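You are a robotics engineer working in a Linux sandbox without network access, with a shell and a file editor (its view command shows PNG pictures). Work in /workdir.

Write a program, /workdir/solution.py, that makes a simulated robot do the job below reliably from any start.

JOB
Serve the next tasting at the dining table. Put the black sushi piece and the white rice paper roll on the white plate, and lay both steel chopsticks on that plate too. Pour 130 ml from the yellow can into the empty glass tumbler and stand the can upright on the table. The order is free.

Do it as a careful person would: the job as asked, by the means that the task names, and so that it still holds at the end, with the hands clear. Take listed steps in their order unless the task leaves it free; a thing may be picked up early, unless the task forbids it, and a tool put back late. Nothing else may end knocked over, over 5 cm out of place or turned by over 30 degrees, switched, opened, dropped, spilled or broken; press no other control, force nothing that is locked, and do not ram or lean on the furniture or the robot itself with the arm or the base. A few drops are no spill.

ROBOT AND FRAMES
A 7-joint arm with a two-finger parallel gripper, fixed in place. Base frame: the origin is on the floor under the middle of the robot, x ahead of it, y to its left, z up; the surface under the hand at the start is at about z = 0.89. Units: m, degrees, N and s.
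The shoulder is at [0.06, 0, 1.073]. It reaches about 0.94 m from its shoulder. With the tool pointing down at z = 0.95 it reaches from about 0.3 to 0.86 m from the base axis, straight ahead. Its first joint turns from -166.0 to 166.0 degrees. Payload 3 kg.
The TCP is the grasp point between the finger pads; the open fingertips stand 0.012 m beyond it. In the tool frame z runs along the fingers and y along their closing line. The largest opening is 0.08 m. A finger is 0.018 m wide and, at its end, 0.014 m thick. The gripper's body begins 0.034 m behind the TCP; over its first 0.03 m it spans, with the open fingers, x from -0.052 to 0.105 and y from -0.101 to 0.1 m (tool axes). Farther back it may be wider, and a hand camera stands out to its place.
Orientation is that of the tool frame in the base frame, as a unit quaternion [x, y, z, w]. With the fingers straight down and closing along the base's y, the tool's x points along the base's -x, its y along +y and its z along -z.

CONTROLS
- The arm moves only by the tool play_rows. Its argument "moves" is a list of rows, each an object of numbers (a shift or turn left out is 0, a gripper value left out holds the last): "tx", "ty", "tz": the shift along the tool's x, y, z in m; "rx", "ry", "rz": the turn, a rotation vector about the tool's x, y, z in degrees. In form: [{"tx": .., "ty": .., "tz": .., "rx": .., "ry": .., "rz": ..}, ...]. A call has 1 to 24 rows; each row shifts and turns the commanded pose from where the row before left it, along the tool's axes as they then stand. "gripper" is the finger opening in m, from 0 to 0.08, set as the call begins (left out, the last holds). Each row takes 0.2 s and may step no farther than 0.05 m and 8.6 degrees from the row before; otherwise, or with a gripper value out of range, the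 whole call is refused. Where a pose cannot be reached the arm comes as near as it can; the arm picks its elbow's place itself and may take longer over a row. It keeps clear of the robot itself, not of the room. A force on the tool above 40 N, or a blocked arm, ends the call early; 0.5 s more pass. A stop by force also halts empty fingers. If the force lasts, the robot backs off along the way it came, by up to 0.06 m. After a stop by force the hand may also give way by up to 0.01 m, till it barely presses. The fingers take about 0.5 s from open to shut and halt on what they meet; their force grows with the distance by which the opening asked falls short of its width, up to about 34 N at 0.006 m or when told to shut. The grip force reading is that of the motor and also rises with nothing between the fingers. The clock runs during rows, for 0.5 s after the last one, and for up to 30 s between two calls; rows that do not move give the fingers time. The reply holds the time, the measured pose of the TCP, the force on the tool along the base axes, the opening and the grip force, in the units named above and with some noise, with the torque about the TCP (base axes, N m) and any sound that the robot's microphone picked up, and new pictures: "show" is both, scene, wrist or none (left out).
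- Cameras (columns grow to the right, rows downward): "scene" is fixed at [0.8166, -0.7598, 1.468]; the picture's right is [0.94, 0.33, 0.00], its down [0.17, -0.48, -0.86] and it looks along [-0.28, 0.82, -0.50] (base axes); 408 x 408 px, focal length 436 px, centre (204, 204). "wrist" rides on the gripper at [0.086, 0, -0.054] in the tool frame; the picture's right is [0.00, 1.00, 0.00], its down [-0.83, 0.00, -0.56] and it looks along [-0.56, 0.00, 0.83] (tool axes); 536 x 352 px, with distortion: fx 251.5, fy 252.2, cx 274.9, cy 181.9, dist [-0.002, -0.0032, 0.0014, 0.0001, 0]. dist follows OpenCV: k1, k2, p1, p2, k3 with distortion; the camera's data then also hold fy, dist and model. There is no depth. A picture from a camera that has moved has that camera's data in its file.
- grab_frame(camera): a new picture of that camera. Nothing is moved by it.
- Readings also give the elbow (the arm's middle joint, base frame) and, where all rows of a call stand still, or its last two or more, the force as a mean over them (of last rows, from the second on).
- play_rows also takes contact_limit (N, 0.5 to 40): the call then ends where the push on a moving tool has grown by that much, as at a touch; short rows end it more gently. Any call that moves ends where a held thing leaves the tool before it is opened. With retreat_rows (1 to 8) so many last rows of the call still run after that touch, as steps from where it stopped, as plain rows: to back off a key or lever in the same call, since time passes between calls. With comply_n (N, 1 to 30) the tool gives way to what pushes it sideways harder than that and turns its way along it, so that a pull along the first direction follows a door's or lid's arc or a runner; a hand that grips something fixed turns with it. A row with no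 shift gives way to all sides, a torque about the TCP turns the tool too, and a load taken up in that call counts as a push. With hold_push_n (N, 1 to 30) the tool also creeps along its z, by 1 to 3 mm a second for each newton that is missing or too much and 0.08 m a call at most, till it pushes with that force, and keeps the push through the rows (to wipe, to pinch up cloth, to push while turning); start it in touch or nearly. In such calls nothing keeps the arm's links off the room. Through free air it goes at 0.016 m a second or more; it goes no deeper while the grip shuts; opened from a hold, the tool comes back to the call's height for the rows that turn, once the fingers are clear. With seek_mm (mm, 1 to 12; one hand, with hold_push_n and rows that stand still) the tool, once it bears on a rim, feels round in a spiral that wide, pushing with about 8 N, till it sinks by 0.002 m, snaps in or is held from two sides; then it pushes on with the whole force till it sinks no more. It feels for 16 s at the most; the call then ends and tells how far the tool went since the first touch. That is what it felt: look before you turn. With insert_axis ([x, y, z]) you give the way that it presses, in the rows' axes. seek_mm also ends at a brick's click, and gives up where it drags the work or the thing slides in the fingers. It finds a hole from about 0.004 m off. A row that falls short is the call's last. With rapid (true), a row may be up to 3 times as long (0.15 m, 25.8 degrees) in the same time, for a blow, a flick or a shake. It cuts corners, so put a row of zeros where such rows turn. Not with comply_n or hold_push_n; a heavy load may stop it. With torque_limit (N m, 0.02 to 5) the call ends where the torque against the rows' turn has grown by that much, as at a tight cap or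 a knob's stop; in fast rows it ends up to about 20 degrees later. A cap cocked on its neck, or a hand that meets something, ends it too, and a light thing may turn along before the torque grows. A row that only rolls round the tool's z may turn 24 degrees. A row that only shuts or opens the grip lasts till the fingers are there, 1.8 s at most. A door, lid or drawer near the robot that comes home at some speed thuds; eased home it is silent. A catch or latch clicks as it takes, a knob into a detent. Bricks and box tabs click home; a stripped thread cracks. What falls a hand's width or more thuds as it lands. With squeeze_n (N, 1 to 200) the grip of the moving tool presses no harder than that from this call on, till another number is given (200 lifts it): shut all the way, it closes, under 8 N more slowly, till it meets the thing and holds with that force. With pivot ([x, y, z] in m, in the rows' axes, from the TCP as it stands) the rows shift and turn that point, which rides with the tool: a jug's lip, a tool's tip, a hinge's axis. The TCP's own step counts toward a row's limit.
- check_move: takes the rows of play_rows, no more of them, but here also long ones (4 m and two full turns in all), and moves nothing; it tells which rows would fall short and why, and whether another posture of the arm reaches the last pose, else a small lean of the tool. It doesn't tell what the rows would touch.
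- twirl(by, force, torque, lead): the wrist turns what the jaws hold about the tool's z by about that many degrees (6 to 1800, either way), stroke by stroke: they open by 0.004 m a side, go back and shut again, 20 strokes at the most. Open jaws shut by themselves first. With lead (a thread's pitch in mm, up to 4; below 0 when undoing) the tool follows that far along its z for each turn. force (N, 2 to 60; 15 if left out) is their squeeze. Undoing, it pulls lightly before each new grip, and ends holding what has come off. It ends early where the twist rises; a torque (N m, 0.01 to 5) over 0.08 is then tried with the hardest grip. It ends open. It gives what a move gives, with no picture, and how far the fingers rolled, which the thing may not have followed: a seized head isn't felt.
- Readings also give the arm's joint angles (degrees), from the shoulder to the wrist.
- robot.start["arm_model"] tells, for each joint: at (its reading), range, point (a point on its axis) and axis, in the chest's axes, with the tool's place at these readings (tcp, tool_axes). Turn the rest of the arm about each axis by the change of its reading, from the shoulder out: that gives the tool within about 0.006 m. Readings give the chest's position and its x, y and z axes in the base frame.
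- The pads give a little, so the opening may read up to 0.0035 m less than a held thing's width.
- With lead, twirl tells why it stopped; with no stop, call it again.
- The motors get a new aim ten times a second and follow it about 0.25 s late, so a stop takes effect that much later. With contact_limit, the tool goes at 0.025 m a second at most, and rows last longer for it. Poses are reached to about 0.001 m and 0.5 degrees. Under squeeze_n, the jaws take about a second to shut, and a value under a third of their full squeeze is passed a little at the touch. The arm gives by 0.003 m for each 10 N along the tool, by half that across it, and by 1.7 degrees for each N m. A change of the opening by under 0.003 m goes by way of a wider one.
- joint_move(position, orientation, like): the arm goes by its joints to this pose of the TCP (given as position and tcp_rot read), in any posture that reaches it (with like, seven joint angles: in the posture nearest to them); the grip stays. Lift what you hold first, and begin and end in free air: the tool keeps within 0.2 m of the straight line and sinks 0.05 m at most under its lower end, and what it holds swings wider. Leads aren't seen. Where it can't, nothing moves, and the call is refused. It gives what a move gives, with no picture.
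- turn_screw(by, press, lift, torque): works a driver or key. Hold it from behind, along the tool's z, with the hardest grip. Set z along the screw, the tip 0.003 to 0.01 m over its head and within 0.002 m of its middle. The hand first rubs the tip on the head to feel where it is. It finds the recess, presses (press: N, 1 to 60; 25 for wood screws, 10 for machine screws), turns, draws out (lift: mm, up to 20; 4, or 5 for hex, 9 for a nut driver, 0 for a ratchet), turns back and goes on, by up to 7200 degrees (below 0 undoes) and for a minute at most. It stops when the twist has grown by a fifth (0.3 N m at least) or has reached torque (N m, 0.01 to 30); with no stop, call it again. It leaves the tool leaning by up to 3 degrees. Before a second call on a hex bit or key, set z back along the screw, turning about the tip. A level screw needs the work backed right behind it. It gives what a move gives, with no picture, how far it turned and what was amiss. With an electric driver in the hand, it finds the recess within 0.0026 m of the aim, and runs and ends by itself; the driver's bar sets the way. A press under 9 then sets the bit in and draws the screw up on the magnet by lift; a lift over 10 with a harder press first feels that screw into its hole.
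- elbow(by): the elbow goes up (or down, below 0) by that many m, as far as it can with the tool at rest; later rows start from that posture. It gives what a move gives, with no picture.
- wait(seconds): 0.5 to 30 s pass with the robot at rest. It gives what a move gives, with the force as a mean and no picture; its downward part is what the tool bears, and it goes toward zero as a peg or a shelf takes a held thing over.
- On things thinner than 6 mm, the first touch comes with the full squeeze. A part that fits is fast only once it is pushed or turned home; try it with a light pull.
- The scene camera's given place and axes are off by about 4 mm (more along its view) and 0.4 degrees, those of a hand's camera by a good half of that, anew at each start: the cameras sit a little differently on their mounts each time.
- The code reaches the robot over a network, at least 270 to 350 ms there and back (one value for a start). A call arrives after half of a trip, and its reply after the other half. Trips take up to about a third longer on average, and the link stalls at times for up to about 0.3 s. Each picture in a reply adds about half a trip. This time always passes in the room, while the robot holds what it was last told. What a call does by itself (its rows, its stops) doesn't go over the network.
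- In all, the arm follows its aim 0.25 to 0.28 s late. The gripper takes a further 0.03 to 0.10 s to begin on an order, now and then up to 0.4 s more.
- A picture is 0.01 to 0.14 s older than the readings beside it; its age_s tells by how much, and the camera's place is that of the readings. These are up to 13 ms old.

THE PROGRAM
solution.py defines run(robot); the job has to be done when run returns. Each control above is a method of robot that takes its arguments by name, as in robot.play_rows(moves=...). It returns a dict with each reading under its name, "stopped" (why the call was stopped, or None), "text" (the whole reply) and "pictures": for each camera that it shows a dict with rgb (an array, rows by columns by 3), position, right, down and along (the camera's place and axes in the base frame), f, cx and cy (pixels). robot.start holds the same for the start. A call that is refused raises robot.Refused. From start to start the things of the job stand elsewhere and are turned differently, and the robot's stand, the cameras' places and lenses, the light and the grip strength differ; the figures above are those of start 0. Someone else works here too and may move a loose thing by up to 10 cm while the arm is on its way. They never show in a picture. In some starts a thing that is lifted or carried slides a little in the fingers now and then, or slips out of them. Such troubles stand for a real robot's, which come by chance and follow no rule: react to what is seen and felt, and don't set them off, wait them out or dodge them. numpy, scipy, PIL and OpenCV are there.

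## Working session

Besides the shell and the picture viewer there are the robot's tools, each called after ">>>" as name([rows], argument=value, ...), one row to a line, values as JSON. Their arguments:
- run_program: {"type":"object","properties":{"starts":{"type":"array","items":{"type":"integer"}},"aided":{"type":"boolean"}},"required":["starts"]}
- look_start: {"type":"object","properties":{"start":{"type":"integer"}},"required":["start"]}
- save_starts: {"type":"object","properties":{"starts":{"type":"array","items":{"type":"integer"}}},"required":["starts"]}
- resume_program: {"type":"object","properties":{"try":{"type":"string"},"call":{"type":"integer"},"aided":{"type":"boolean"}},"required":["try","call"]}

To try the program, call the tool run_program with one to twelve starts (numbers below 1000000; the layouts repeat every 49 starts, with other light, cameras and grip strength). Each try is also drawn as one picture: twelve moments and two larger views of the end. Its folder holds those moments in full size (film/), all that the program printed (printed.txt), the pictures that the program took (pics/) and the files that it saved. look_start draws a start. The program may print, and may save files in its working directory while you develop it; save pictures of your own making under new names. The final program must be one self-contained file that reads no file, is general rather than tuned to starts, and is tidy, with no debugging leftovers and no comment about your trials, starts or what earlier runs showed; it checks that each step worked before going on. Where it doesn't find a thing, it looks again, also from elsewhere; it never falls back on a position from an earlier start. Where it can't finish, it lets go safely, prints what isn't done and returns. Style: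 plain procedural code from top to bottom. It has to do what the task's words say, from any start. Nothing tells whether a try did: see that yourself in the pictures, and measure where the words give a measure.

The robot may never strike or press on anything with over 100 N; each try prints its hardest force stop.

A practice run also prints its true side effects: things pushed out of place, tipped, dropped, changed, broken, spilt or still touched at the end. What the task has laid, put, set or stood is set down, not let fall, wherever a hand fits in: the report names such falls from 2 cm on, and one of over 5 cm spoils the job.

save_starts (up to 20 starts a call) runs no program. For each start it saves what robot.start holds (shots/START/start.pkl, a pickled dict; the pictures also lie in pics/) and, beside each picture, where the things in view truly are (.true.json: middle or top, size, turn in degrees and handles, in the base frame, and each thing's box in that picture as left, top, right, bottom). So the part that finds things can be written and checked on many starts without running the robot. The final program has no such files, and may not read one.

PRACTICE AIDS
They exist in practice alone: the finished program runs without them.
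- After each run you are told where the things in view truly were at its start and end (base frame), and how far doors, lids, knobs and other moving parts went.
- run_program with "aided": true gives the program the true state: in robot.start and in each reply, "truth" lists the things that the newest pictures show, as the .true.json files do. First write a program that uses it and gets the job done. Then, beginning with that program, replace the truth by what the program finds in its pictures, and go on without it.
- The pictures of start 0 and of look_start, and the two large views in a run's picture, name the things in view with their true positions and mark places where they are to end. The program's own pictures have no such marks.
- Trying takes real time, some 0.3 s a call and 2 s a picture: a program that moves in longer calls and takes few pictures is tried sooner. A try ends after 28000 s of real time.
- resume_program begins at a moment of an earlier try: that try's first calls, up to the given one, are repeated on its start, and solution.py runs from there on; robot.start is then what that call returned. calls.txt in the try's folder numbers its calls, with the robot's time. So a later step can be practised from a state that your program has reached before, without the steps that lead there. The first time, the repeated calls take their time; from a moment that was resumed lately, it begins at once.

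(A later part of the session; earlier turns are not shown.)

```bash
cd /workdir; cat src/p6_steps.py; diff -r src dev/src_v17
```

```text
# ---------------------------------------------------------------- handling

def is_unmoved(thing):
    """A last look from close by: a thing has to fit about as well where it was as anywhere around."""
    name, views = thing['name'], [photograph()]
    radii = 0.004 if name == 'can' else 0.008, 0.06
    here, best = (SEE[name](views, thing['at'], radius, twins(thing['key'])) for radius in radii)
    turned = name == 'chopstick' and abs(wrap(2 * (here['yaw'] - thing['yaw']))) > 16
    return certainty(here) > 0.3 and here['score'] > 0.8 * best['score'] and not turned


def note_grasp(p, axes):
    """Notes where the hand would be if the thing in it still stood in its old place."""
    held = state['held']
    held.update(grasp=(p, axes), points=(body_points(held) - p) @ axes)


def note_slide(least):
    """Looks at the held can. If it has slid by as much as least since this was last noted, notes that and tells so."""
    can = state['held']
    swing, slide = see_slide(photograph())
    if np.linalg.norm((slide - can['slide']) * [1, 1, 0.4]) < least:  # the lid's height is the least sure
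        return False
    (p, axes), lid = can['first grasp'], at_height(can['at'], CAN_TOP)
    back = spin(-swing, axes[:, 1])
    note_grasp(lid + back @ (p - lid - slide), back @ axes)
    can.update(swing=swing, slide=slide)
    return True


def seat_can(z):
    """Rocks the lightly shut hand down to height z, so that the can turns its flats to the pads. Then grips it."""
    p, axes = pose()
    rocks = [3.5, -3.5] * 8 + [0]
    heights = np.linspace(p[2], z, len(rocks))
    follow([(at_height(p, height), spin(rock, axes[:, 1]) @ axes) for rock, height in zip(rocks, heights)])
    return set_fingers(CAN_NECK, squeeze_n=CAN_SQUEEZE)


def reach_for(thing, grasps, opening=None):
    """Takes the hand to the first grasp that the arm can make; at a chopstick, down till the fingertips touch."""
    name = thing['name']
    for grasp, joints, _ in grasps[:6]:
        _, lifted, before, over = approach(grasp)
        if jump(over, joints) and can_follow([before, grasp, lifted]):
            break
    else:
        raise Trouble(f'the {name} is out of reach')
    follow([before], 0.015)
    if all(apart(thing['at'], p) > 0.005 for p in state['doubted']) and not is_unmoved(thing):
        state['doubted'].append(thing['at'])
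        raise Trouble(f'the {name} may have been moved')
    set_fingers(opening or opening_for(thing, grasp), squeeze_n=GRIP[name][1])
    p, axes = grasp
    near = p + {'chopstick': 0.006, 'can': 0.003}.get(name, 0) * UP
    touched = follow([(near, axes)], 0.004, contact_limit=2)
    if touched and np.linalg.norm(pose()[0] - near) > (0.016 if name == 'chopstick' else 0.006):
        state['blocked'].append(grasp)
        raise Trouble(f'the hand met something on its way to the {name}')
    if name == 'chopstick':
        lower_to_touch(p[2] - 0.002, 0.02, 2)
    return grasp


def pick(thing, grasps):
    """Takes a thing and lifts it a little."""
    name = thing['name']
    _, squeeze, least, most = GRIP[name]
    grasp = reach_for(thing, grasps)
    width = set_fingers(0, squeeze_n=squeeze)
    if name == 'can' and least < width < most:
        width = seat_can(grasp[0][2])
    if not least < width < most:
        if pose()[0][2] > grasp[0][2] + 0.004:
            state['blocked'].append(grasp)
        set_fingers(opening_for(thing, grasp))
        raise Trouble(f'the fingers did not get hold of the {name}')
    p, axes = pose()
    state['held'] = dict(as_held(thing, (p, axes)), width=width)
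    note_grasp(p, axes)
    if name == 'can':
        state['held'].update({'view': photograph(), 'first grasp': (p, axes), 'swing': 0, 'slide': np.zeros(3)})
    follow([(p + 0.018 * UP, axes)], 0.005)


def carry(goals, onward=None):
    """Takes the held thing slowly to a place over the first goal that it can reach, and tells which that is.
    After a touch it goes on a little higher."""
    name = state['held']['name']
    for clearance in (0.02, 0.03, 0.045, 0.06):
        for i, goal in enumerate(goals[:8]):
            way = route(goal, clearance)
            if can_follow(way + (onward[i] if onward else [])):
                break
        else:
            raise Trouble(f'there is no way to carry the {name} there')
        follow(way[:1], 0.005)
        if not follow(way, contact_limit=2):
            return i
        if name == 'can' and note_slide(0.004):
            raise Trouble('the can slid in the fingers')
    raise Trouble(f'the {name} met something on its way')


def set_down(z):
    """Lowers the held thing until it is borne, lets it go and draws the hand back."""
    held = state['held']
    lower_to_touch(z, 0.026 if held['name'] == 'can' else 0.016, 1.5)
    release()


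def release():
    held, state['held'] = state['held'], None
    set_fingers(state['reply']['gripper_width'] + {'can': 0.03, 'chopstick': 0.009}.get(held['name'], 0.014))
    p, axes = pose()
    follow([(p - 0.03 * axes[:, 2], axes)], 0.008)
    rise()
    set_fingers(0.08)


def stand_can(pours=()):
    note_slide(0)
    for _ in range(3):
        options = standing_poses(pours)
        goal, can = options[carry([goal for goal, _ in options])]
        if not note_slide(0.003):
            break
    remember('can', can)
    set_down(goal[0][2])


def recover():
    """After trouble: what is still in the hand is set down safely, and the open hand goes up."""
    held = state['held']
    if held and (pose()[0] + held['points'] @ pose()[1].T)[:, 2].min() > TABLE + 0.014:
        try:
            if held['name'] == 'can':
                stand_can()
            else:
                carry([held['grasp']])
                set_down(held['grasp'][0][2])
        except Trouble as trouble:
            print(f'Trouble: {trouble}.')
    if state['held']:
        p, axes = pose()
        follow([(at_height(p, TABLE), axes)], 0.003, contact_limit=2)
        known[held['key']]['at'] = at_height(p, held['at'][2])
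        release()
    if state['reply']['gripper_width'] < 0.07:
        set_fingers(state['reply']['gripper_width'] + 0.012)
    rise()
    set_fingers(0.08)


# ---------------------------------------------------------------- the job

def is_hemmed_in(thing, grasps):
    """Whether a thing is a chopstick on the table that leaves the hand no room to take it."""
    if thing['name'] != 'chopstick' or thing['foot'] != TABLE:
        return False
    return is_covered(thing) or not grasps or grasps[0][2] > 4.5


def drag_clear(chopstick):
    """Draws a chopstick into the open with a fingertip."""
    reach_for(chopstick, dragging_poses(chopstick), 0.08)
    (p, axes), shift = pose(), way_out(chopstick)
    follow([(p - 0.001 * UP, axes), (p - 0.001 * UP + shift, axes)], 0.007)
    remember(chopstick['key'], dict(chopstick, at=chopstick['at'] + shift))
    follow([(p + shift + 0.02 * UP, axes)], 0.007)


def carry_to_plate():
    """Takes the held thing to a place over its own on the plate; gives the height at which the hand is to let go."""
    held = state['held']
    goals = slot_poses(held, held['grasp'])
    cost = cramp(solve(goals)[1]) + crowding(obstacles(held['key']), goals)
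    goals = [goals[i] for i in np.argsort(cost + [abs(heading(*goal) - heading(*pose())) / 400 for goal in goals])]
    return goals[carry(goals)][0][2]


def serve(key):
    """Puts one thing on its place on the plate."""
    locate('plate')
    if not state['laid']:
        state['layout'] = choose_layout()
    thing = locate(key)
    if is_on_plate(thing) and key in state['laid']:
        return
    grasps = serving_grasps(thing)
    if is_hemmed_in(thing, grasps):
        drag_clear(thing)
        thing = locate(key)
        grasps = serving_grasps(thing)
    if is_covered(thing):
        raise Trouble('the chopstick still lies under the plate')
    pick(thing, grasps)
    z = carry_to_plate()
    if not is_unmoved(known['plate']):
        follow([above(*pose())])
        plate = see_plate([photograph()], known['plate']['at'], NEARBY)
        if certainty(plate) < 0.7:
            raise Trouble('the plate is not where it was')
        remember('plate', plate)
        if not state['laid']:
            state['layout'] = choose_layout()
        z = carry_to_plate()
    remember(key, dict(thing, at=slot_place(key, state['layout']), yaw=state['layout']))
    set_down(z)
    state['laid'].add(key)
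    if not is_on_plate(locate(key)):
        raise Trouble(f'the {kind(key)} did not stay on the plate')


def tilting(pour, end, step):
    """The way from the held can's present tilt to another."""
    can = state['held']
    start = np.degrees(np.arccos(min(1, pose()[1][2] @ can['grasp'][1][2])))
    return [pour_pose(can, pour, tilt) for tilt in np.linspace(start, end, 2 + int(abs(end - start) / step))[1:]]


def tilt_dry(pour, end):
    """Tilts the can within the range in which nothing leaves it."""
    if follow(tilting(pour, end, 3), contact_limit=3):
        raise Trouble('the can met something beside the tumbler')


def tilt_back(pour):
    follow(tilting(pour, HALF_TILT, 3))
    note_slide(0)


def sits_well():
    can = state['held']
    return abs(can['swing']) <= 12 and np.linalg.norm(can['slide']) < 0.013


def check_tumbler():
    """Looks past the held can at the tumbler and tells whether it is still where it was."""
    tumbler = see_tumbler([photograph()], known['tumbler']['at'], NEARBY)
    if certainty(tumbler) < 0.6:
        raise Trouble('the tumbler is not where it was')
    shift = apart(tumbler['at'], known['tumbler']['at'])
    remember('tumbler', tumbler)
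    return shift < 0.006


def weigh_poured(seconds):
    return (weigh(seconds) - state['full']) / NEWTON_PER_ML


def pour_portion(pour):
    """Tilts the can in steps and weighs it after each, the longer the nearer the portion is. Notes the amount once the
    portion is in the tumbler, and breaks off if the can or the tumbler has shifted too far. Ends at half tilt."""
    poured = weigh_poured(60) if 'full' in state else 0
    if 'full' not in state:
        state['full'] = weigh(90)
    tilt_dry(pour, HALF_TILT)
    note_slide(0)
    if not check_tumbler():
        return
    tilt = DRY_TILT + poured / ML_PER_DEGREE
    while poured < PORTION - 2.5 and tilt < 97 and sits_well():
        follow(tilting(pour, tilt, 0.6))
        if note_slide(0.0035):
            tilt = DRY_TILT + poured / ML_PER_DEGREE
            tilt_back(pour)
            poured = weigh_poured(60)
            continue
        before, poured = poured, weigh_poured(8)
        if max(before, poured) > PORTION - 45:
            poured = weigh_poured(30)
        if max(before, poured) > PORTION - 12:
            poured = (poured + 2 * weigh_poured(60)) / 3
        tilt += min(0.8 * (PORTION - poured) / ML_PER_DEGREE, 4)
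    if poured >= PORTION - 2.5:
        state['poured'] = poured
    tilt_back(pour)


def carry_to_tumbler(pours):
    """Takes the held can to where its pour begins. Gives that pour, or None if it cannot be poured as it is held."""
    can = state['held']
    if abs(can['grasp'][1][2, 2] + np.sin(np.radians(CAN_PITCH))) > 0.03:
        return None
    for _ in range(4):
        fitting = pours_for(pours, can['opening'] - azimuth_of(can['grasp'][1]))
        if not fitting or not sits_well():
            break
        paths = [[pour_pose(can, pour, tilt) for tilt in range(0, 96, 5)] for pour in fitting]
        pour = fitting[carry([path[0] for path in paths], paths)]
        slid = note_slide(0.0035)
        if not check_tumbler():
            pours = possible_pours()
        elif not slid:
            return pour
    return None


def serve_drink():
    """Pours the portion. A can that faces the wrong way or has slid in the fingers is stood down and taken anew."""
    for _ in range(4):
        locate('tumbler')
        pours = possible_pours()
        if not pours:
            raise Trouble('the can cannot be tilted over the tumbler')
        can = locate('can')
        pick(can, can_grasps(can, pours))
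        pour = carry_to_tumbler(pours)
        if pour:
            try:
                pour_portion(pour)
            finally:
                if state['held']:
                    tilt_dry(pour, 0)
        if 'poured' in state:
            stand_can()
            return
        stand_can(pours)
    raise Trouble('the can could not be held for pouring')


def attempt(step, *arguments):
    """Tries a step a few times, setting things right in between. Gives the last trouble, or None once it has worked."""
    trouble = None
    for _ in range(5):
        try:
            recover()
            step(*arguments)
            return None
        except Trouble as error:
            trouble = error
            print(f'Trouble: {trouble}.')
    return trouble


def finish_drink():
    if 'poured' not in state:
        serve_drink()
    locate('can')


def run(robot):
    state.clear()
    state.update(robot=robot, reply=robot.start, held=None, mount=np.zeros(6), blocked=[], doubted=[], laid=set())
    learn_arm(robot.start)
    if attempt(learn_table):
        print('Nothing is done: the table could not be made out.')
        return
    for key in SLOTS:
        attempt(serve, key)
    undone = {'pouring and standing the can down': attempt(finish_drink)}
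    for key in SLOTS:
        undone[f'putting {key} on the plate'] = attempt(serve, key)
    attempt(rise)
    for step, trouble in undone.items():
        if trouble:
            print(f'Not done: {step} ({trouble}).')
    if 'poured' in state:
        print(f"Poured {state['poured']:.0f} ml by weight.")
diff -r src/p5_plan.py dev/src_v17/p5_plan.py
90,91c90,91
< def rank_grasps(thing, grasps, cost, opening=None):
<     """The grasps that the arm can make, best first, each with the joint angles for the pose above it and its cost."""
---
> def rank_grasps(thing, grasps, cost):
>     """The grasps that the arm can make, best first, each with the joint angles for the pose above it."""
98c98
<         fingers = np.concatenate(finger_points(opening or opening_for(thing, grasp)))
---
>         fingers = np.concatenate(finger_points(opening_for(thing, grasp)))
101,102c101
<             if apart(p, grasp[0]) < 0.015 and abs(axes - grasp[1]).max() < 0.2:
<                 cost[i] = 1.3 * cost[i] + 2
---
>             cost[i] += 2 * (apart(p, grasp[0]) < 0.015 and abs(axes - grasp[1]).max() < 0.2)
128,141c127,137
< def dragging_poses(chopstick):
<     """Poses in which one fingertip of the open hand rests on a chopstick; if it leans, its edge hooks behind it."""
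<     fingers, poses, cost = np.concatenate(finger_points(0.08)), [], []
<     choices = np.arange(0, 360, 15), (90, 65, 48), (-1, 1), np.linspace(-0.1, 0.1, 11)
<     for turn, pitch, side, shift in itertools.product(*choices):
<         axes = tool_axes(chopstick['yaw'] + turn, pitch)
<         spot = at_height(chopstick['at'], TABLE + 0.004) + shift * direction(chopstick['yaw'])
<         p = spot - axes @ [0 if pitch == 90 else -0.012, side * 0.046, 0.012]
<         points = p + fingers @ axes.T
<         gap = min(distance_to(known['plate'], points[points[:, 2] < PLATE_RIM + 0.005]).min(),
<                   distance_to(known['board'], points).min())
<         poses.append((p, axes))
<         cost.append((90 - pitch) / 50 + abs(shift) / 0.05 + max(0, 0.005 - gap) / 0.0002)
<     return rank_grasps(chopstick, poses, np.array(cost), 0.08)
---
> def dragging_grasps(chopstick):
>     """Grasps square across a covered chopstick that keep the fingers off the plate."""
>     options = list(itertools.product((0, 180), (100, 90, 80, 70), np.linspace(-0.108, 0.108, 37)))
>     middle, yaw = at_height(chopstick['at'], TABLE + 0.015), chopstick['yaw']
>     grasps = [(middle + shift * direction(yaw), tool_axes(yaw + flip, pitch)) for flip, pitch, shift in options]
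>     fingers = np.concatenate(finger_points(GRIP['chopstick'][0]))
>     tips = fingers[fingers[:, 2] > -0.02]
>     gaps = np.array([distance_to(known['plate'], p + tips @ axes.T).min() for p, axes in grasps])
>     _, pitches, shifts = np.array(options).T
>     cost = abs(pitches - 90) / 25 + abs(shifts) / 0.05 + np.maximum(0, 0.005 - gaps) / 0.0003
>     return rank_grasps(chopstick, grasps, cost)
145,159c141,152
<     """The shift by which the hand can drag a chopstick over the free table to where there is room to take it."""
<     shifts = [length * direction(angle) for length in np.arange(0.03, 0.16, 0.015) for angle in range(0, 360, 15)]
<     heights, beside_plate = obstacles(chopstick['key']), obstacles('plate', chopstick['key'])
<     grasps = [(at_height(chopstick['at'] + shift, TABLE + 0.014), tool_axes(chopstick['yaw'] + flip, 90))
<               for shift in shifts for flip in (0, 180)]
<     cost = (np.minimum(cramp(solve(grasps)[1]), 2) + crowding(spread(heights, 3), grasps) / 3).reshape(-1, 2).min(1)
<     (p, axes), points = pose(), body_points(chopstick)
<     for i, shift in enumerate(shifts):
<         way = np.outer(np.linspace(0, 1, 9), shift)
<         gaps = distance_to(known['plate'], points + way[:, None]).min(1)
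<         cost[i] += (gaps[0] - gaps.min() + max(0, 0.035 - gaps[-1])) / 0.003
<         cost[i] += depth_in(beside_plate, points + way[2:, None]).max() / 0.004
<         cost[i] += crowding(heights, [(p + step, axes) for step in way[2::2]]).max()
<         cost[i] += brink(chopstick['at'] + shift) + brink(p + shift) + np.linalg.norm(shift) / 0.1
<     return shifts[np.argmin(cost)]
---
>     """The shift that takes a covered chopstick from under the plate to a free part of the table."""
>     shifts = [length * direction(angle) for length in np.arange(0.02, 0.16, 0.01) for angle in range(0, 360, 15)]
>     heights, points = obstacles('plate', chopstick['key']), body_points(chopstick)
> 
>     def cost(shift):
>         swept = points + np.linspace(0, 1, 9)[:, None, None] * shift
>         gaps = distance_to(known['plate'], swept).min(1)
>         near_plate = gaps[0] - gaps.min() + max(0, 0.035 - gaps[-1])
>         in_the_way = depth_in(heights, swept[2:]).max()
>         return near_plate / 0.003 + in_the_way / 0.004 + brink(chopstick['at'] + shift) + np.linalg.norm(shift) / 0.1
> 
>     return min(shifts, key=cost)
diff -r src/p6_steps.py dev/src_v17/p6_steps.py
42,43c42,43
< def reach_for(thing, grasps, opening=None):
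<     """Takes the hand to the first grasp that the arm can make; at a chopstick, down till the fingertips touch."""
---
> def pick(thing, grasps, lift=0.018):
>     """Takes a thing with the first grasp that the arm can make, and lifts it a little."""
44a45
>     _, squeeze, least, most = GRIP[name]
55c56,57
<     set_fingers(opening or opening_for(thing, grasp), squeeze_n=GRIP[name][1])
---
>     opening = opening_for(thing, grasp)
>     set_fingers(opening, squeeze_n=squeeze)
64,71d65
<     return grasp
< 
< 
< def pick(thing, grasps):
<     """Takes a thing and lifts it a little."""
<     name = thing['name']
<     _, squeeze, least, most = GRIP[name]
<     grasp = reach_for(thing, grasps)
74c68
<         width = seat_can(grasp[0][2])
---
>         width = seat_can(p[2])
76,78c70
<         if pose()[0][2] > grasp[0][2] + 0.004:
<             state['blocked'].append(grasp)
<         set_fingers(opening_for(thing, grasp))
---
>         set_fingers(opening)
85c77
<     follow([(p + 0.018 * UP, axes)], 0.005)
---
>     follow([(p + lift * UP, axes)], 0.005)
159,172c151,162
< def is_hemmed_in(thing, grasps):
<     """Whether a thing is a chopstick on the table that leaves the hand no room to take it."""
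<     if thing['name'] != 'chopstick' or thing['foot'] != TABLE:
<         return False
<     return is_covered(thing) or not grasps or grasps[0][2] > 4.5
< 
< 
< def drag_clear(chopstick):
<     """Draws a chopstick into the open with a fingertip."""
<     reach_for(chopstick, dragging_poses(chopstick), 0.08)
<     (p, axes), shift = pose(), way_out(chopstick)
<     follow([(p - 0.001 * UP, axes), (p - 0.001 * UP + shift, axes)], 0.007)
<     remember(chopstick['key'], dict(chopstick, at=chopstick['at'] + shift))
<     follow([(p + shift + 0.02 * UP, axes)], 0.007)
---
> def uncover(chopstick):
>     """Drags a chopstick from under the rim of the plate and gives it as it then lies."""
>     shift = way_out(chopstick)
>     pick(chopstick, dragging_grasps(chopstick), 0.002)
>     p, axes = pose()
>     follow([(p + shift, axes)], 0.003, contact_limit=3)
>     remember(chopstick['key'], dict(chopstick, at=chopstick['at'] + at_height(pose()[0] - p, 0)))
>     release()
>     chopstick = locate(chopstick['key'])
>     if is_covered(chopstick):
>         raise Trouble('the chopstick still lies under the plate')
>     return chopstick
192,196d181
<     grasps = serving_grasps(thing)
<     if is_hemmed_in(thing, grasps):
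<         drag_clear(thing)
<         thing = locate(key)
<         grasps = serving_grasps(thing)
198,199c183,184
<         raise Trouble('the chopstick still lies under the plate')
<     pick(thing, grasps)
---
>         thing = uncover(thing)
>     pick(thing, serving_grasps(thing))
```

```bash
cd /workdir; cat src/p3_vision.py
```

```text
# ---------------------------------------------------------------- seeing

def camera_pose(view, mount):
    """Place and axes of the camera, corrected by the shift and turn by which it sits off its mount."""
    axes = np.array([view['right'], view['down'], view['along']]).T
    return view['position'] + axes @ mount[:3], axes @ Rotation.from_rotvec(mount[3:]).as_matrix()


def project(view, points):
    position, axes = camera_pose(view, state['mount'])
    d = (points - position) @ axes
    depth = np.maximum(d[..., 2], 0.001)
    x, y = np.clip(d[..., 0] / depth, -2, 2), np.clip(d[..., 1] / depth, -2, 2)
    k1, k2, p1, p2, k3 = view['dist']
    r2 = x * x + y * y
    radial = 1 + np.minimum(r2, 2) * (k1 + np.minimum(r2, 2) * (k2 + np.minimum(r2, 2) * k3))
    u = view['cx'] + view['f'] * (x * radial + 2 * p1 * x * y + p2 * (r2 + 2 * x * x))
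    v = view['cy'] + view['fy'] * (y * radial + p1 * (r2 + 2 * y * y) + 2 * p2 * x * y)
    return np.stack([u, v], -1).astype(np.float32)


def make_view(picture, hidden):
    """A picture in which the bodies spanned by the given sets of points are blanked out."""
    blank = np.zeros(picture['rgb'].shape[:2], np.uint8)
    for points in hidden:
        cv2.fillConvexPoly(blank, cv2.convexHull(project(picture, points).astype(np.int32)), 1)
    whole = picture['rgb'].astype(np.float32) + 4
    return dict(picture, whole=whole, rgb=np.where(spread(blank, 21)[..., None] > 0, np.float32(np.nan), whole))


def photograph():
    p, axes = pose()
    hidden = finger_points(state['reply']['gripper_width']) + ([state['held']['points']] if state['held'] else [])
    picture = call('grab_frame', camera='wrist')['pictures']['wrist']
    return make_view(picture, [p + points @ axes.T for points in hidden])


def table_tint(views):
    """Colour cast of the camera, taken from the grey table top."""
    rgb = np.concatenate([view['rgb'][::4, ::4].reshape(-1, 3) for view in views])
    colour = rgb / rgb[:, 1:2]
    tint = np.ones(3, np.float32)
    for tolerance in (0.25, 0.12, 0.06):
        tint = np.median(colour[abs(colour - tint).max(1) < tolerance], 0)
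    return tint


def sample(view, grid):
    """Log brightness, red/green and blue/green at the points of a grid; nan where they are not seen.
    Where a pale colour is so bright that its red is cut off, that red is estimated from the blue."""
    raw = cv2.remap(view['rgb'], project(view, grid), None, cv2.INTER_LINEAR, borderValue=(np.nan,) * 3)
    rgb = raw / state['tint']
    red, blue = rgb[..., 0] / rgb[..., 1], rgb[..., 2] / rgb[..., 1]
    cut_off = (raw[..., 0] > 250) & (blue > 0.72)
    return np.log(rgb.mean(-1)), np.where(cut_off, np.maximum(red, 1 + 0.75 * (1 - blue)), red), blue


def is_grey(red, blue):
    return (abs(red - 1) < 0.075) & (abs(blue - 1) < 0.075)


def is_wood(red, blue):
    return (red > 1.07) & (red < 1.26) & (blue > 0.64) & (blue < 0.9)


def is_cardboard(red, blue):
    return (red > 1.24) & (red < 1.45) & (blue > 0.5) & (blue < 0.73)


def is_yellow(red, blue):
    return (blue < 0.72) & (red > 1.02) & (red - 1 < 0.56 * (1 - blue))


def colourful(red, blue):
    """0 for greys and browns, above 0 for reds and purples, below 0 for greens and yellows."""
    return red - 1 - 0.75 * (1 - blue)


def smooth(image, sigma):
    seen = np.isfinite(image).astype(np.float32)
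    return cv2.GaussianBlur(np.nan_to_num(image), (0, 0), sigma) / (cv2.GaussianBlur(seen, (0, 0), sigma) + 1e-6)


def background(light, size):
    """The median around each point: it keeps the edges of areas and drops thin lines."""
    filled = np.where(np.isfinite(light), light, smooth(light, size / 2))
    coded = np.clip((filled - 2.4) * 80, 0, 255).astype(np.uint8)
    return (cv2.medianBlur(coded, int(size) | 1) + 0.5).astype(np.float32) / 80 + 2.4


def thin_lines(size):
    """A cue for lines that are much thinner than size."""
    return lambda light, red, blue: np.minimum(abs(light - background(light, size)) / 0.15, 1)


def spread(image, size):
    """The greatest value around each point."""
    return cv2.dilate(image.astype(np.float32), cv2.getStructuringElement(cv2.MORPH_ELLIPSE, (int(size) | 1,) * 2))


def closed(image, size):
    return -spread(-spread(image, size), size)


def evidence(views, grid, cue):
    """Mean of a cue over the views that see each point of a grid, 0 where none does."""
    total, count = np.zeros(grid.shape[:2], np.float32), np.zeros(grid.shape[:2], np.float32)
    for view in views:
        seen = np.isfinite(sample(view, grid[::8, ::8])[0])
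        if seen.any():
            part = tuple(slice(max(8 * i.min() - 8, 0), 8 * i.max() + 8) for i in np.nonzero(seen))
            light, red, blue = sample(view, grid[part])
            total[part] += np.where(np.isfinite(light), cue(light, red, blue), 0)
            count[part] += np.isfinite(light)
    return total / np.maximum(count, 1)


def match(name, grid, allowed, bands, yaws=(0,)):
    """Best place and turn of an outline.
    A band (image, from, to, weight) scores the mean of that image at those distances from the outline."""
    step = grid[0, 1, 0] - grid[0, 0, 0]
    patch = level_grid((0, 0), np.hypot(*OUTLINE[name][:2]) + max(band[2] for band in bands), step, 0)
    best = dict(name=name, score=-np.inf)
    for yaw in yaws:
        d = outside(name, patch @ direction(yaw), patch @ direction(yaw + 90)).astype(np.float32)
        score = np.where(allowed, 0.0, -9.0)
        for image, lo, hi, weight in bands:
            mask = np.clip(np.minimum(d - lo, hi - d) / step + 0.5, 0, 1)
            score += weight * cv2.filter2D(image, -1, mask / mask.sum(), borderType=cv2.BORDER_CONSTANT)
        i = np.unravel_index(np.argmax(score), score.shape)
        if score[i] > best['score']:
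            around = np.s_[max(i[0] - 3, 0):i[0] + 4, max(i[1] - 3, 0):i[1] + 4]
            peak = np.maximum(score[around] - score[i] + 0.15 * abs(score[i]), 0) + 1e-9
            best.update(at=np.tensordot(peak, grid[around]) / peak.sum(), yaw=float(yaw), score=float(score[i]))
    return best


def window(name, near, radius, step, z, avoid=()):
    """A grid around near, and the places in it where the middle of a thing may be."""
    grid = level_grid(near, radius + OUTLINE[name][0] + 0.02, step, z)
    allowed = (np.linalg.norm((grid - near)[..., :2], axis=-1) < radius) & (reach(grid) < 1.05)
    if 'table' in known:
        allowed &= distance_to(known['table'], grid) < 0
    for thing in avoid:
        allowed &= distance_to(thing, grid) > 0.012
    return grid, allowed


def support(points):
    """Height of what a thing rests on at these places."""
    z = np.where(distance_to(known['board'], points) < 0, BOARD, TABLE)
    return np.where(distance_to(known['plate'], points) < 0, PLATE_FLOOR, z)


def resting_height(name, p):
    """Height of the foot of a thing with its middle at p. A chopstick lies across the plate's rim, or under it."""
    z = float(support(p))
    if name == 'chopstick' and z == PLATE_FLOOR:
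        return PLATE_RIM if p[2] > PLATE_FLOOR else TABLE
    return z if name in ('chopstick', 'sushi', 'roll') else TABLE


def see_board(views, near, radius):
    grid, allowed = window('board', near, radius, 0.006, BOARD)
    wood = evidence(views, grid, lambda light, red, blue: is_wood(red, blue))
    return match('board', grid, allowed, [(wood, -0.03, 0, 1), (wood, 0, 0.03, -1)], np.arange(0, 180, 2))


def see_table(views, near, radius):
    grid, allowed = window('table', near, radius, 0.012, TABLE)
    grey = evidence(views, grid, lambda light, red, blue: 2 * is_grey(red, blue) - 1)
    return match('table', grid, allowed, [(grey, -0.06, 0, 0.5), (grey, 0, 0.06, -0.5)], np.arange(0, 180, 1.5))


def see_plate(views, near, radius, avoid=()):
    step = 0.003 if radius > NEARBY else 0.001
    grid, allowed = window('plate', near, radius, step, PLATE_RIM, avoid)
    edge = evidence(views, grid, lambda light, red, blue: np.clip((light - smooth(light, 0.008 / step)) / 0.15, -1, 1))
    return match('plate', grid, allowed, [(edge, -0.006, 0, 0.5), (edge, 0, 0.006, -0.5)])


def see_tumbler(views, near, radius, avoid=()):
    step = 0.0015 if radius > NEARBY else 0.001
    grid, allowed = window('tumbler', near, radius, step, TUMBLER_RIM, [known['board'], known['plate'], *avoid])
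    rim = evidence(views, grid, thin_lines(0.011 / step))
    bands = [(rim, -0.001, 0.001, 1), (rim, 0.003, 0.008, -0.7), (rim, -0.008, -0.003, -0.3)]
    return match('tumbler', grid, allowed, bands)


def see_can(views, near, radius, avoid=()):
    step = 0.002 if radius > NEARBY else 0.0007
    grid, allowed = window('can', near, radius, step, CAN_TOP, avoid)
    yellow = evidence(views, grid, lambda light, red, blue: is_yellow(red, blue))
    return dict(match('lid', grid, allowed, [(yellow, 0, 0.004, 1), (yellow, -0.008, 0, -1)]), name='can')


def fit_chopstick(views, near, radius, avoid, under):
    """The best chopstick on a support of one height. On the table, the rim of the plate may hide a part of it."""
    step, foot = 0.003 if radius > NEARBY else 0.0015, PLATE_RIM if under == PLATE_FLOOR else under
    grid, allowed = window('chopstick', near, radius, step, foot + 0.003, avoid)
    allowed &= (support(grid) == under) | (under == TABLE)

    def on_plain_ground(light, red, blue):
        ground = background(light, 0.02 / step)
        even = spread(ground, 0.014 / step) + spread(-ground, 0.014 / step) < 0.3
        plain = is_grey(smooth(red, 0.006 / step), smooth(blue, 0.006 / step)) | (under == BOARD)
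        return even * plain * np.minimum(abs(light - ground) / 0.12, 1)

    def is_hidden(points):
        return (distance_to(known['plate'], points) < 0.01) & (under == TABLE and radius <= NEARBY)

    line = evidence(views, grid, on_plain_ground)
    line *= abs(distance_to(known['board'], grid) + 0.01) > (0.02 if under == BOARD else 0.01)  # its edge and groove
    for thing in avoid:
        line *= distance_to(thing, grid) > 0.008
    below_rim = UNSEEN * (apart(grid, known['plate']['at']) > 0.045) - np.maximum(line - 0.2, 0)
    bands = [(np.where(is_hidden(grid), below_rim, line), -1, 0, 1), (line * ~is_hidden(grid), 0.006, 0.013, -1)]
    found = match('chopstick', grid, allowed, bands, np.arange(0, 180, 900 * step))
    hidden = is_hidden(found['at'] + np.outer(np.linspace(-0.115, 0.115, 100), direction(found['yaw']))).mean()
    return dict(found, score=(found['score'] - UNSEEN * hidden) / max(1 - hidden, 0.25))


def see_chopstick(views, near, radius, avoid=()):
    supports = {TABLE} if radius > NEARBY else {TABLE, float(support(near))}
    if distance_to(known['plate'], near) < radius <= NEARBY:
        supports.add(PLATE_FLOOR)
    return max((fit_chopstick(views, near, radius, avoid, under) for under in supports), key=certainty)


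def see_sushi(views, near, radius, avoid=()):
    step = 0.003 if radius > NEARBY else 0.001
    grid, allowed = window('sushi', near, radius, step, 0.02, avoid)
    under = support(grid)
    grid[..., 2] += under

    def dark_or_speckled(light, red, blue):
        dark = smooth(light, 0.02 / step) - light > 0.5
        speckled = smooth(abs(light - smooth(light, 0.002 / step)), 0.001 / step) > 0.09
        return closed(dark | speckled | (abs(colourful(red, blue)) > 0.12), 0.007 / step)

    body = evidence(views, grid, dark_or_speckled)
    busy = np.maximum(body, (under == BOARD) * evidence(views, grid, lambda light, red, blue: ~is_wood(red, blue)))
    green = evidence(views, grid, lambda light, red, blue: spread((red < 1.05) & (blue < 0.8), 0.04 / step))
    purple = evidence(views, grid, lambda light, red, blue: spread((red > 1.3) & (blue > 1.15), 0.04 / step))
    bands = [(body + 0.4 * green * purple, -1, 0, 1), (body, 0, 0.004, -0.3), (busy, 0.005, 0.02, -1.2)]
    return match('sushi', grid, allowed, bands, np.arange(0, 180, 10))


def see_roll(views, near, radius, avoid=()):
    step = 0.003 if radius > NEARBY else 0.0015
    grid, allowed = window('roll', near, radius, step, 0.028, avoid)
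    under = support(grid)
    grid[..., 2] += under

    def pale(margin):
        return evidence(views, grid, lambda light, red, blue: (
            (red < 1.08) & (blue > 0.86) & (light > smooth(light, 0.04 / step) + margin)))

    def near_green(light, red, blue):
        return spread((red < 0.87) & (blue < 0.85) & (blue > 0.6), 0.06 / step)

    filling = evidence(views, grid, lambda light, red, blue: abs(colourful(red, blue)) > 0.1)
    leaves = evidence(views, grid, near_green)
    shade = evidence(views, grid, lambda light, red, blue: np.clip((smooth(light, 0.008 / step) - light) / 0.1, 0, 1))
    shade *= (under == PLATE_FLOOR) * (1 - filling)
    body = np.select([under == BOARD, under == TABLE], [pale(-0.25), pale(0.2)])
    body = closed(np.maximum(body, filling * leaves), 0.008 / step)
    bands = [(body, -1, 0, 1), (body, 0.002, 0.014, -1), (leaves, -1, 0, 0.4),
             (shade, 0, 0.007, 0.7), (shade, -1, -0.002, -0.7)]
    return match('roll', grid, allowed, bands, np.arange(0, 180, 5))


def see_opening(views, can):
    """Direction from the middle of the lid to its hole, which is dark and plain and lies across from the ring pull."""
    patch = level_grid((0, 0), 0.022, 0.0005, 0)
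    grid, lid = patch + at_height(can['at'], CAN_TOP - 0.002), np.linalg.norm(patch, axis=-1) < 0.021
    dark = evidence(views, grid, lambda light, red, blue: np.clip((np.nanmedian(light) - light) / 0.2, -1, 1))
    busy = evidence(views, grid, lambda light, red, blue: np.minimum(abs(light - smooth(light, 4)) / 0.08, 1))

    def score(yaw):
        along, across = patch @ direction(yaw), patch @ direction(yaw + 90)
        size = np.hypot((along - 0.013) / 0.007, across / 0.0105)
        hole, border = size < 0.8, lid & (size > 1.15) & (size < 1.7)
        pull = lid & (along < 0.002) & (abs(across) < 0.008)
        return dark[hole].mean() - dark[border].mean() + busy[pull].mean() - busy[hole].mean()

    return max(np.arange(0, 360, 3.0), key=score)


def stands_upright(can, view):
    """Whether the yellow wall is seen right below the lid."""
    d = view['position'] - can['at']
    side = direction(np.degrees(np.arctan2(d[1], d[0])) + np.arange(-60, 61, 5))
    light, red, blue = sample(view, can['at'] + 0.032 * side - np.linspace(0.02, 0.09, 15)[:, None, None] * UP)
    return is_yellow(red, blue).sum() >= 0.5 * np.isfinite(light).sum()


def see_slide(view):
    """By what angle the held can has swung between the fingers since they shut, and how far its lid has moved."""
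    can, step = state['held'], 0.0006
    first, lid, (pivot, axes) = can['view'], at_height(can['at'], CAN_TOP), can['first grasp']
    far_side = np.outer([0.028, 0.033, 0.033], np.cross(UP, axes[:, 1])) - np.outer([0, 0.012, 0.11], UP)

    def edges(rgb, middle, half, turn):
        light = sample(dict(first, rgb=rgb), middle + level_grid((0, 0), half, step, 0) @ turn.T)[0]
        return np.nan_to_num(np.minimum(abs(light - smooth(light, 1.7)) / 0.08, 1) - 0.3)

    def yellow_below(rgb):
        """For each row of a picture, by how much yellow prevails from there down in the middle columns."""
        rgb = rgb[:, round(first['cx']) - 20:round(first['cx']) + 20] / state['tint']
        return np.cumsum(is_yellow(rgb[..., 0] / rgb[..., 1], rgb[..., 2] / rgb[..., 1]).mean(1)[::-1] - 0.4)[::-1]

    disc = np.linalg.norm(level_grid((0, 0), 0.029, step, 0), axis=-1) < 0.029
    before, yellow = edges(first['whole'], lid, 0.029, np.eye(3)) * disc, yellow_below(view['whole'])
    rows = np.arange(len(yellow))
    top = project(first, lid + far_side)[:, 1].min()
    misplaced = np.argmax(np.where(abs(rows - top) < 12, yellow_below(first['whole']), -np.inf)) - top
    fits = []
    for swing, drop in itertools.product(np.arange(-10, 63, 2), np.arange(-0.004, 0.025, 0.002)):
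        turn = spin(swing, axes[:, 1])
        middle = pivot + turn @ (lid - drop * UP - pivot)
        scores = cv2.matchTemplate(edges(view['whole'], middle, 0.029 + 15 * step, turn), before, cv2.TM_CCORR_NORMED)
        row, column = np.unravel_index(np.argmax(scores), scores.shape)
        middle = middle + turn @ [(column - 15) * step, (row - 15) * step, 0]
        rim, *wall = project(first, middle + far_side @ turn.T)[:, 1] + misplaced
        yellow_wall = np.interp(min(wall), rows, yellow) - np.interp(rim, rows, yellow)
        fits.append((scores.max() + 0.01 * yellow_wall, swing, middle - lid))
    return max(fits, key=lambda fit: fit[0])[1:]


def fit_mount(views, plate):
    """The camera's shift and turn on its mount under which all views show the plate in one place."""
    rim = plate['at'] + 0.105 * direction(np.arange(0, 360, 10))[None]
    rays = []
    for view in views:
        seen = see_plate([view], plate['at'], 0.02)
        if np.isfinite(sample(view, rim)[0]).mean() > 0.8 and seen['score'] > SURE['plate']:
            position, axes = camera_pose(view, state['mount'])
            rays.append((view, (seen['at'] - position) @ axes))

    def misfit(x):
        poses = [camera_pose(view, x[:6]) for view, _ in rays]
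        ends = [p + axes @ ray * (PLATE_RIM - p[2]) / (axes @ ray)[2] for (p, axes), (_, ray) in zip(poses, rays)]
        return np.r_[np.ravel([end[:2] - x[6:] for end in ends]) / 0.0005, x[:3] / 0.0025, x[3:6] / 0.004]

    return least_squares(misfit, np.r_[np.zeros(6), plate['at'][:2]], x_scale=0.001, loss='soft_l1').x[:6]


def map_heights(views):
    """Notes how high whatever stands on the table may be, cell by cell."""
    grid = level_grid(known['table']['at'], 0.85, CELL, 0)

    def in_all_views(z, cue):
        return evidence(views, grid + z * UP, cue) > 0.85

    def unlike_table(light, red, blue):
        return ~is_grey(red, blue) | (abs(light - background(light, 21)) > 0.35)

    on_board = distance_to(known['board'], grid) < 0
    fine = level_grid(known['table']['at'], (len(grid) // 2) * CELL, CELL / 3, CUTLERY_TOP)
    cutlery = spread(smooth(evidence(views, fine, thin_lines(17)), 1.2), 3)[::3, ::3] > 0.48
    clutter = in_all_views(TABLE + 0.01, unlike_table)
    food = on_board & in_all_views(BOARD + 0.025, lambda light, red, blue: ~is_wood(red, blue))
    boxes = ~on_board & in_all_views(TABLE + 0.09, lambda light, red, blue: is_cardboard(red, blue))
    boxes = spread(-spread(-closed(boxes, 3), 3), 5) > 0
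    state['grid'] = grid
    state['fixed'] = np.select([boxes, food, on_board, clutter, cutlery],
                               [BOX_TOP, FOOD_TOP, BOARD, CLUTTER_TOP, CUTLERY_TOP], TABLE)


SEE = {
    'plate': see_plate, 'tumbler': see_tumbler, 'can': see_can,
    'chopstick': see_chopstick, 'sushi': see_sushi, 'roll': see_roll,
}
```

```bash
cd /workdir; cat src/p4_find.py; cat dev/build.sh dev/shim.py dev/lib.py dev/exp_hem.py dev/exp_cov.py dev/t_hem2.py dev/ed.py
```

```text
# ---------------------------------------------------------------- finding things

def kind(key):
    return key.split()[0]


def twins(key):
    return [thing for other, thing in known.items() if other != key and thing['name'] == kind(key)]


def is_on_plate(thing):
    return apart(thing['at'], known['plate']['at']) < 0.078 and thing['at'][2] > PLATE_FLOOR


def is_covered(thing):
    """Whether a thing is a chopstick that reaches under the rim of the plate."""
    low = thing['name'] == 'chopstick' and thing['at'][2] < PLATE_FLOOR
    return low and distance_to(thing, known['plate']['at']) < OUTLINE['plate'][0]


def certainty(thing):
    """Above 1 for a thing that counts as found. A chopstick stands out less on the plate or under it."""
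    faint = thing['name'] == 'chopstick' and (is_on_plate(thing) or is_covered(thing))
    return thing['score'] / SURE[thing['name']] / (0.7 if faint else 1)


def remember(key, thing):
    """Notes where a thing is. It then counts as an obstacle by its own outline, not by the height map."""
    if key == 'plate' and key in known:
        for served in (known[other] for other in SLOTS if other in known and is_on_plate(known[other])):
            served['at'] = served['at'] + thing['at'] - known[key]['at']
    known[key] = dict(thing, key=key, foot=resting_height(thing['name'], thing['at']))
    if 'fixed' in state:
        covered = distance_to(thing, state['grid']) < 0.012
        state['fixed'][covered] = np.where(distance_to(known['board'], state['grid'][covered]) < 0, BOARD, TABLE)
    return known[key]


def look_at(target, slant, used):
    """A picture of a place, from a side that is not in the list of used ones.
    Slant is the least run of the line of sight for each unit of its fall."""
    options = list(itertools.product(bearing(target) + np.arange(-180, 180, 15), slant + np.array([0, 0.2, 0.45])))
    poses = []
    for azimuth, slope in options:
        axes = tool_axes(azimuth, 68 - np.degrees(np.arctan(slope)))
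        eye = at_height(target, 1.21) - slope * (1.21 - target[2]) * direction(azimuth)
        poses.append((eye - axes @ CAMERA, axes))
    joints, room = solve(poses)
    azimuths, slopes = np.array(options).T
    travel = abs(np.degrees(joints) - state['reply']['joint angles']).max(1)
    sameness = sum(np.maximum(0, 90 - abs(wrap(azimuths - azimuth))) for azimuth in used)
    score = np.minimum(room, 15) - 60 * slopes - 0.02 * travel - 0.12 * sameness
    for i in np.argsort(-score)[:10]:
        if room[i] > 0 and jump(poses[i], joints[i]):
            used.append(azimuths[i])
            return photograph()
    raise Trouble('a place could not be looked at')


def survey():
    """Pictures of the whole table from above; each time they are taken from other places."""
    count = state['surveys'] = state.get('surveys', 0) + 1
    angles = np.arange(88, -67, -22) if count % 2 else np.arange(-77, 100, 22)
    views = []
    for angle in angles:
        axes = tool_axes(angle - 90, 56)
        goal = polar(angle, 0.55 if count % 2 else 0.6, 1.4) - axes @ CAMERA, axes
        if jump(goal, solve([goal])[0][0]):
            views.append(photograph())
    if len(views) < 4:
        raise Trouble('the table could not be looked over')
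    return views


def inspect(key, guess):
    """Looks closely for a thing around a guess. Gives the thing, or None."""
    name = kind(key)
    slant = {'can': 0.45, 'plate': 0.25, 'tumbler': 0.25, 'chopstick': 0.15}.get(name, 0.08)
    used = []
    for _ in range(3):
        views = [look_at(guess['at'], slant, used) for _ in range(2)]
        radius = 0.045 if name == 'chopstick' and is_on_plate(guess) else NEARBY
        found = SEE[name](views, guess['at'], radius, twins(key))
        if certainty(found) > 1 and apart(found['at'], guess['at']) < 0.025:
            if name != 'can':
                return found
            if all(stands_upright(found, view) for view in views):
                return dict(found, opening=see_opening(views, found))
        guess = max((SEE[name]([view], guess['at'], NEARBY, twins(key)) for view in views), key=certainty)
        if certainty(guess) < 0.8:
            break
    return None


def locate(key):
    """Finds a thing where it was last seen or, failing that, anywhere on the table or close around the plate."""
    found = inspect(key, known[key]) if key in known else None
    if not found:
        views, rejected = survey(), twins(key)
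        while not found and len(rejected) < 3:
            rejected.append(SEE[kind(key)](views, known['table']['at'], EVERYWHERE, rejected))
            found = inspect(key, rejected[-1])
    if not found and key in SLOTS:
        found = inspect(key, known['plate'])
    if not found:
        raise Trouble(f'the {kind(key)} was not found')
    return remember(key, found)


def learn_table():
    """Finds the table and what is on it, and corrects the camera's mount by looks at the plate."""
    known.clear()
    state.pop('fixed', None)
    views = survey()
    state['tint'] = table_tint(views)
    ahead = polar(0, 0.4, TABLE)
    plate = see_plate(views, ahead, EVERYWHERE)
    if plate['score'] < SURE['plate']:
        raise Trouble('the plate was not found')
    used = []
    state['mount'] = fit_mount(views + [look_at(plate['at'], 0.25, used) for _ in range(3)], plate)
    known['plate'], known['board'] = plate, see_board(views, ahead, 0.8)
    known['table'] = see_table(views, known['board']['at'], 0.4)
    if known['board']['score'] < 0.45 or known['table']['score'] < 0.25:
        raise Trouble('the table with the board was not made out')
    map_heights(views)
    for key in ('plate', 'tumbler', 'can', *SLOTS):
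        thing = SEE[kind(key)](views, known['table']['at'], EVERYWHERE, twins(key))
        if certainty(thing) > 0.6:
            remember(key, thing)
cd /workdir; cat src/p[0-9]*.py > solution.py; [ "$1" = final ] || cat dev/shim.py >> solution.py; python -m py_compile solution.py; wc -l solution.py


# ======== development shim
import pickle, time, traceback
np.set_printoptions(precision=4, suppress=True, linewidth=200)
_LOG = []
def _say(*a):
    print('%6.1f' % state['reply'].get('t', 0), *a, file=open('log.txt', 'a'))
def _short(x):
    if isinstance(x, dict) and 'at' in x: return f"{x.get('key', x['name'])} {x['at'][:2]} yaw {x['yaw']:.0f} sc {x['score']:.2f}" + (f" open {x['opening']:.0f}" if 'opening' in x else '')
    if isinstance(x, (list, tuple)): return f'<{len(x)}>'
    return str(x)[:90]
def _wrap(name):
    f = globals()[name]
    def g(*a, **k):
        try: r = f(*a, **k)
        except Trouble as e:
            if not hasattr(e, 'said'): e.said = 1; _say('TROUBLE in', name, e, pose()[0], state['reply']['gripper_width'])
            raise
        if name == 'see_slide':
            t = [t for t in _LOG[-1]['truth'] or [] if 'can' in t['name']]
            _say('   slide', f'n{len(_LOG)-1}', r[0], (r[1] @ state['held']['first grasp'][1] * 1000).round(), *([((np.array(t[0]['centre']) - pose()[0]) @ pose()[1] * 1000).round(), 'true tilt', t[0]['tilt']] if t else []), state['reply']['gripper_width'])
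        elif name == 'pick' and a[0]['name'] == 'can':
            t = [t for t in _LOG[-1]['truth'] or [] if 'can' in t['name']]
            _say('pick can', pose()[0], 'w', state['reply']['gripper_width'], 'F', state['reply']['finger_force'], 'hole', round(wrap(a[0]['opening'] - azimuth_of(pose()[1]))), *(['rel', round(wrap(14 * (t[0]['yaw'] - azimuth_of(pose()[1]))) / 14, 1), ((np.array(t[0]['centre']) - _LOG[-1]['pose'][0]) @ pose()[1] * 1000).round()] if t else []))
        elif name == 'see_plate' and a[2] == 0.02: pass
        elif name.startswith('see_'): _say('  ', name, f'[{len(a[0])}v n{len(_LOG)-1}]', _short(r))
        elif name in ('serving_grasps', 'can_grasps', 'dragging_poses'): _say(name, len(r), *[(g[0].round(3).tolist(), round(float(np.degrees(np.arcsin(-g[1][2, 2])))), round(float(heading(*g))), round(float(c), 2)) for g, j, c in r[:1]])
        elif name == 'weigh': _say('weigh', a, round(r, 3), round((r - state.get('full', r)) / .00981, 1), 'tilt %.1f' % state.get('_tilt', 0))
        elif name == 'tilting': state['_tilt'] = a[1]
        elif name == 'follow' and r and k.get('contact_limit') and len(a[0]) > 1: _say('TOUCH', pose()[0], state['reply']['ft_force'], state['reply']['gripper_width'])
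        elif name not in ('follow',): _say(name, *[_short(x) for x in a], '->', _short(r), pose()[0], state['reply']['gripper_width'], state['reply']['finger_force'] if name == 'pick' else '')
        return r
    globals()[name] = g
for _n in 'see_plate see_tumbler see_can see_chopstick see_sushi see_roll see_slide locate pick carry lower_to_touch serve weigh tilting serving_grasps can_grasps dragging_poses way_out drag_clear choose_layout stand_can follow is_unmoved pour_portion serve_drink tilt_dry check_tumbler learn_table possible_pours'.split(): _wrap(_n)
SEE = {k: globals()['see_' + k] for k in SEE}
_call = call
def call(control, **k):
    try: r = _call(control, **k)
    except Trouble as e: _say('REFUSED', e); raise
    if r.get('stopped') and 'as much as was asked' not in r['stopped']: _say('STOP', control, r['stopped'])
    if 'sound' in r['text'].lower() or 'thud' in r['text']: _say('SOUND', [l for l in r['text'].split('\n') if 'sound' in l.lower() or 'thud' in l])
    if control == 'check_move' and 'would fall short' in r: _say('CHECK', r['text'][:200].replace('\n', ' '))
    if control == 'grab_frame':
        h = state['held']
        _LOG.append(dict(pic=r['pictures']['wrist'], pose=pose(), width=state['reply']['gripper_width'], held=h and h['points'], t=state['reply'].get('t'), truth=r.get('truth'), known={k: dict(v, view=None) for k, v in known.items()}))
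    return r
_run = run
def run(robot):
    try: _run(robot)
    finally:
        pickle.dump(dict(log=_LOG, **{k: state.get(k) for k in ('mount', 'tint', 'fixed', 'grid', 'layout', 'arm', 'axis')}), open('dev.pkl', 'wb'))
import pickle,glob,sys,time,os
sys.path.insert(0,'/workdir/dev')
for f in sorted(glob.glob('/workdir/src/p[0-9]*.py')): exec(compile(open(f).read(),f,'exec'))
from mont import mont
np.set_printoptions(precision=4,suppress=True,linewidth=200)
START=pickle.load(open('/workdir/shots/0/start.pkl','rb')); learn_arm(START); state.update(blocked=[],held=None,reply=START)
NAMES={'steel chopstick':'chopstick','side plate':'plate','sushi piece':'sushi','rice paper roll':'roll','sparkling water can':'can','tumbler':'tumbler','bamboo serving board':'board'}
def load(d,w=0.08):
    state['mount']=np.zeros(6)
    L=pickle.load(open(d+'/log.pkl','rb')); V=[];T={}
    for tag,pic,(p,R),tr in L:
        if 'dist' not in pic: continue
        V.append((NAMES.get(tag,tag),make_view(pic,[p+f@R.T for f in finger_points(w)])))
        for t in tr or []:
            if t['name'] in NAMES:
                l=T.setdefault(NAMES[t['name']],[]); c=np.array(t['centre'])
                if all(np.linalg.norm(c-o['at'])>0.01 for o in l): l.append(dict(t,at=c))
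    sv=[v for t,v in V if t=='survey']
    state['tint']=table_tint(sv or [v for t,v in V])
    return sv,V,T
def dirs(*pat): return [d for p in pat for d in sorted(glob.glob(f'/workdir/runs/{p}*'))]
def u8(view,grid): return np.nan_to_num(cv2.remap(view['rgb'],project(view,grid),None,cv2.INTER_CUBIC,borderValue=(0,0,0))).clip(0,255).astype(np.uint8)[::-1,:,::-1].copy()
def g8(a,lo=0,hi=1): return cv2.cvtColor((np.clip((np.nan_to_num(a)-lo)/(hi-lo),0,1)*255).astype(np.uint8)[::-1],cv2.COLOR_GRAY2BGR)
def calib(sv,V,T):
    state['mount']=fit_mount(sv+[v for t,v in V if t=='plate'],see_plate(sv,T['plate'][0]['at'],0.03))
MID=np.array([.45,0.05,0])
def prep(d):
    known.clear(); sv,V,T=load(d); calib(sv,V,T)
    known['board']=see_board(sv,MID,0.7); known['table']=see_table(sv,known['board']['at'],0.35); known['plate']=see_plate(sv,T['plate'][0]['at'],.03)
    return sv,V,T
def err(r,T,n):
    o=min(T[n],key=lambda o:np.linalg.norm((r['at']-o['at'])[:2])); return np.linalg.norm((r['at']-o['at'])[:2])*1000,o
def draw(v,r,col=(0,255,0),name=None):
    g=level_grid(r['at'],OUTLINE[r['name']][0]+.025,(OUTLINE[r['name']][0]+.025)/65,r['at'][2]); im=u8(v,g)
    d=distance_to(dict(r,name=name or r['name']),g)[::-1]; im[abs(d)<(g[0,1,0]-g[0,0,0])*.5]=col
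    return im
def dload(d):
    D=pickle.load(open(f'/workdir/runs/{d}/dev.pkl' if '/' not in d else d+'/dev.pkl','rb'))
    state.update({k:D[k] for k in D if k!='log' and D[k] is not None}); return D['log']
def dview(L,n):
    e=L[n]; p,R=e['pose']; known.clear(); known.update({k:dict(v) for k,v in e['known'].items()})
    hid=finger_points(e['width'])+([e['held']] if e['held'] is not None else [])
    return make_view(e['pic'],[p+f@R.T for f in hid])
def dtruth(L,n,name):
    return [t for t in L[n]['truth'] or [] if NAMES.get(t['name'],t['name'])==name]
def spy():
    global match
    if not hasattr(spy,'m'): spy.m=match
    def m(name,grid,allowed,bands,yaws=(0,)):
        spy.grid=grid; spy.bands=bands; return spy.m(name,grid,allowed,bands,yaws)
    match=m
def panel(v,r,size=220,half=None):
    g=spy.grid; im=u8(v,g); d=distance_to(r,g)[::-1]; st=g[0,1,0]-g[0,0,0]
    out=[im]+[g8(spy.bands[getattr(spy,'k',0)][0],0,1)]
    for o in out: o[abs(d)<st*.5]=(0,255,0)
    return [cv2.resize(o,(size,size),interpolation=cv2.INTER_AREA) for o in out]


def _run(robot):
    state.update(robot=robot, reply=robot.start, held=None, mount=np.zeros(6), blocked=[], doubted=[], laid=set())
    learn_arm(robot.start)
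    attempt(learn_table)
    stick = dict(name='chopstick', score=1)
    remember('chopstick 1', dict(stick, at=np.array([0.537, 0.003, 0.913]), yaw=91))
    remember('chopstick 2', dict(stick, at=np.array([0.833, -0.08, 0.893]), yaw=131))
    for _ in range(3):
        try:
            recover(); serve('chopstick 2'); break
        except Trouble as e:
            print(e)
    recover()
_f2 = follow
def follow(path, *a, **k):
    r = _f2(path, *a, **k)
    if a == (0.007,): _say('PUSH', pose()[0], state['reply']['ft_force'])
    return r


def _run(robot):
    state.update(robot=robot, reply=robot.start, held=None, mount=np.zeros(6), blocked=[], doubted=[], laid=set())
    learn_arm(robot.start)
    attempt(learn_table)
    remember('chopstick 2', known['chopstick 1'])
    remember('chopstick 1', dict(known['chopstick 1'], at=np.array([0.6242, 0.0017, 0.893]), yaw=39))
    for _ in range(3):
        try:
            recover(); serve('chopstick 1'); break
        except Trouble as e:
            print(e)
    recover()
exec(open('dev/lib.py').read())
for d,n,k in (('038_start41',15,'chopstick 2'),('034_start60',15,'chopstick 1')):
    L=dload(d); dview(L,n); st=known[k]
    t=time.time(); R=dragging_poses(st); print(time.time()-t)
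    for g,j,c in R[:4]: print(g[0],round(float(np.degrees(np.arcsin(-g[1][2,2])))),round(azimuth_of(g[1])),round(c,2))
    g=R[0][0]; state['reply']=dict(position=g[0],tcp_rot=Rotation.from_matrix(g[1]).as_quat()); t=time.time(); print(way_out(st),time.time()-t)
import re
def sub(f,old,new,n=1):
    f='/workdir/'+f; s=open(f).read(); assert s.count(old)>=1,(f,old); assert n!=1 or s.count(old)==1,('many',f,old); open(f,'w').write(s.replace(old,new))
def func(f,name,new):
    f='/workdir/'+f; s=open(f).read(); m=re.search(r'^def '+name+r'\(.*?(?=\n\n\n|\Z)',s,re.S|re.M); assert m,name
    end='\n' if m.end()==len(s) else ''
    open(f,'w').write(s[:m.start()]+new.strip('\n')+end+s[m.end():])
```

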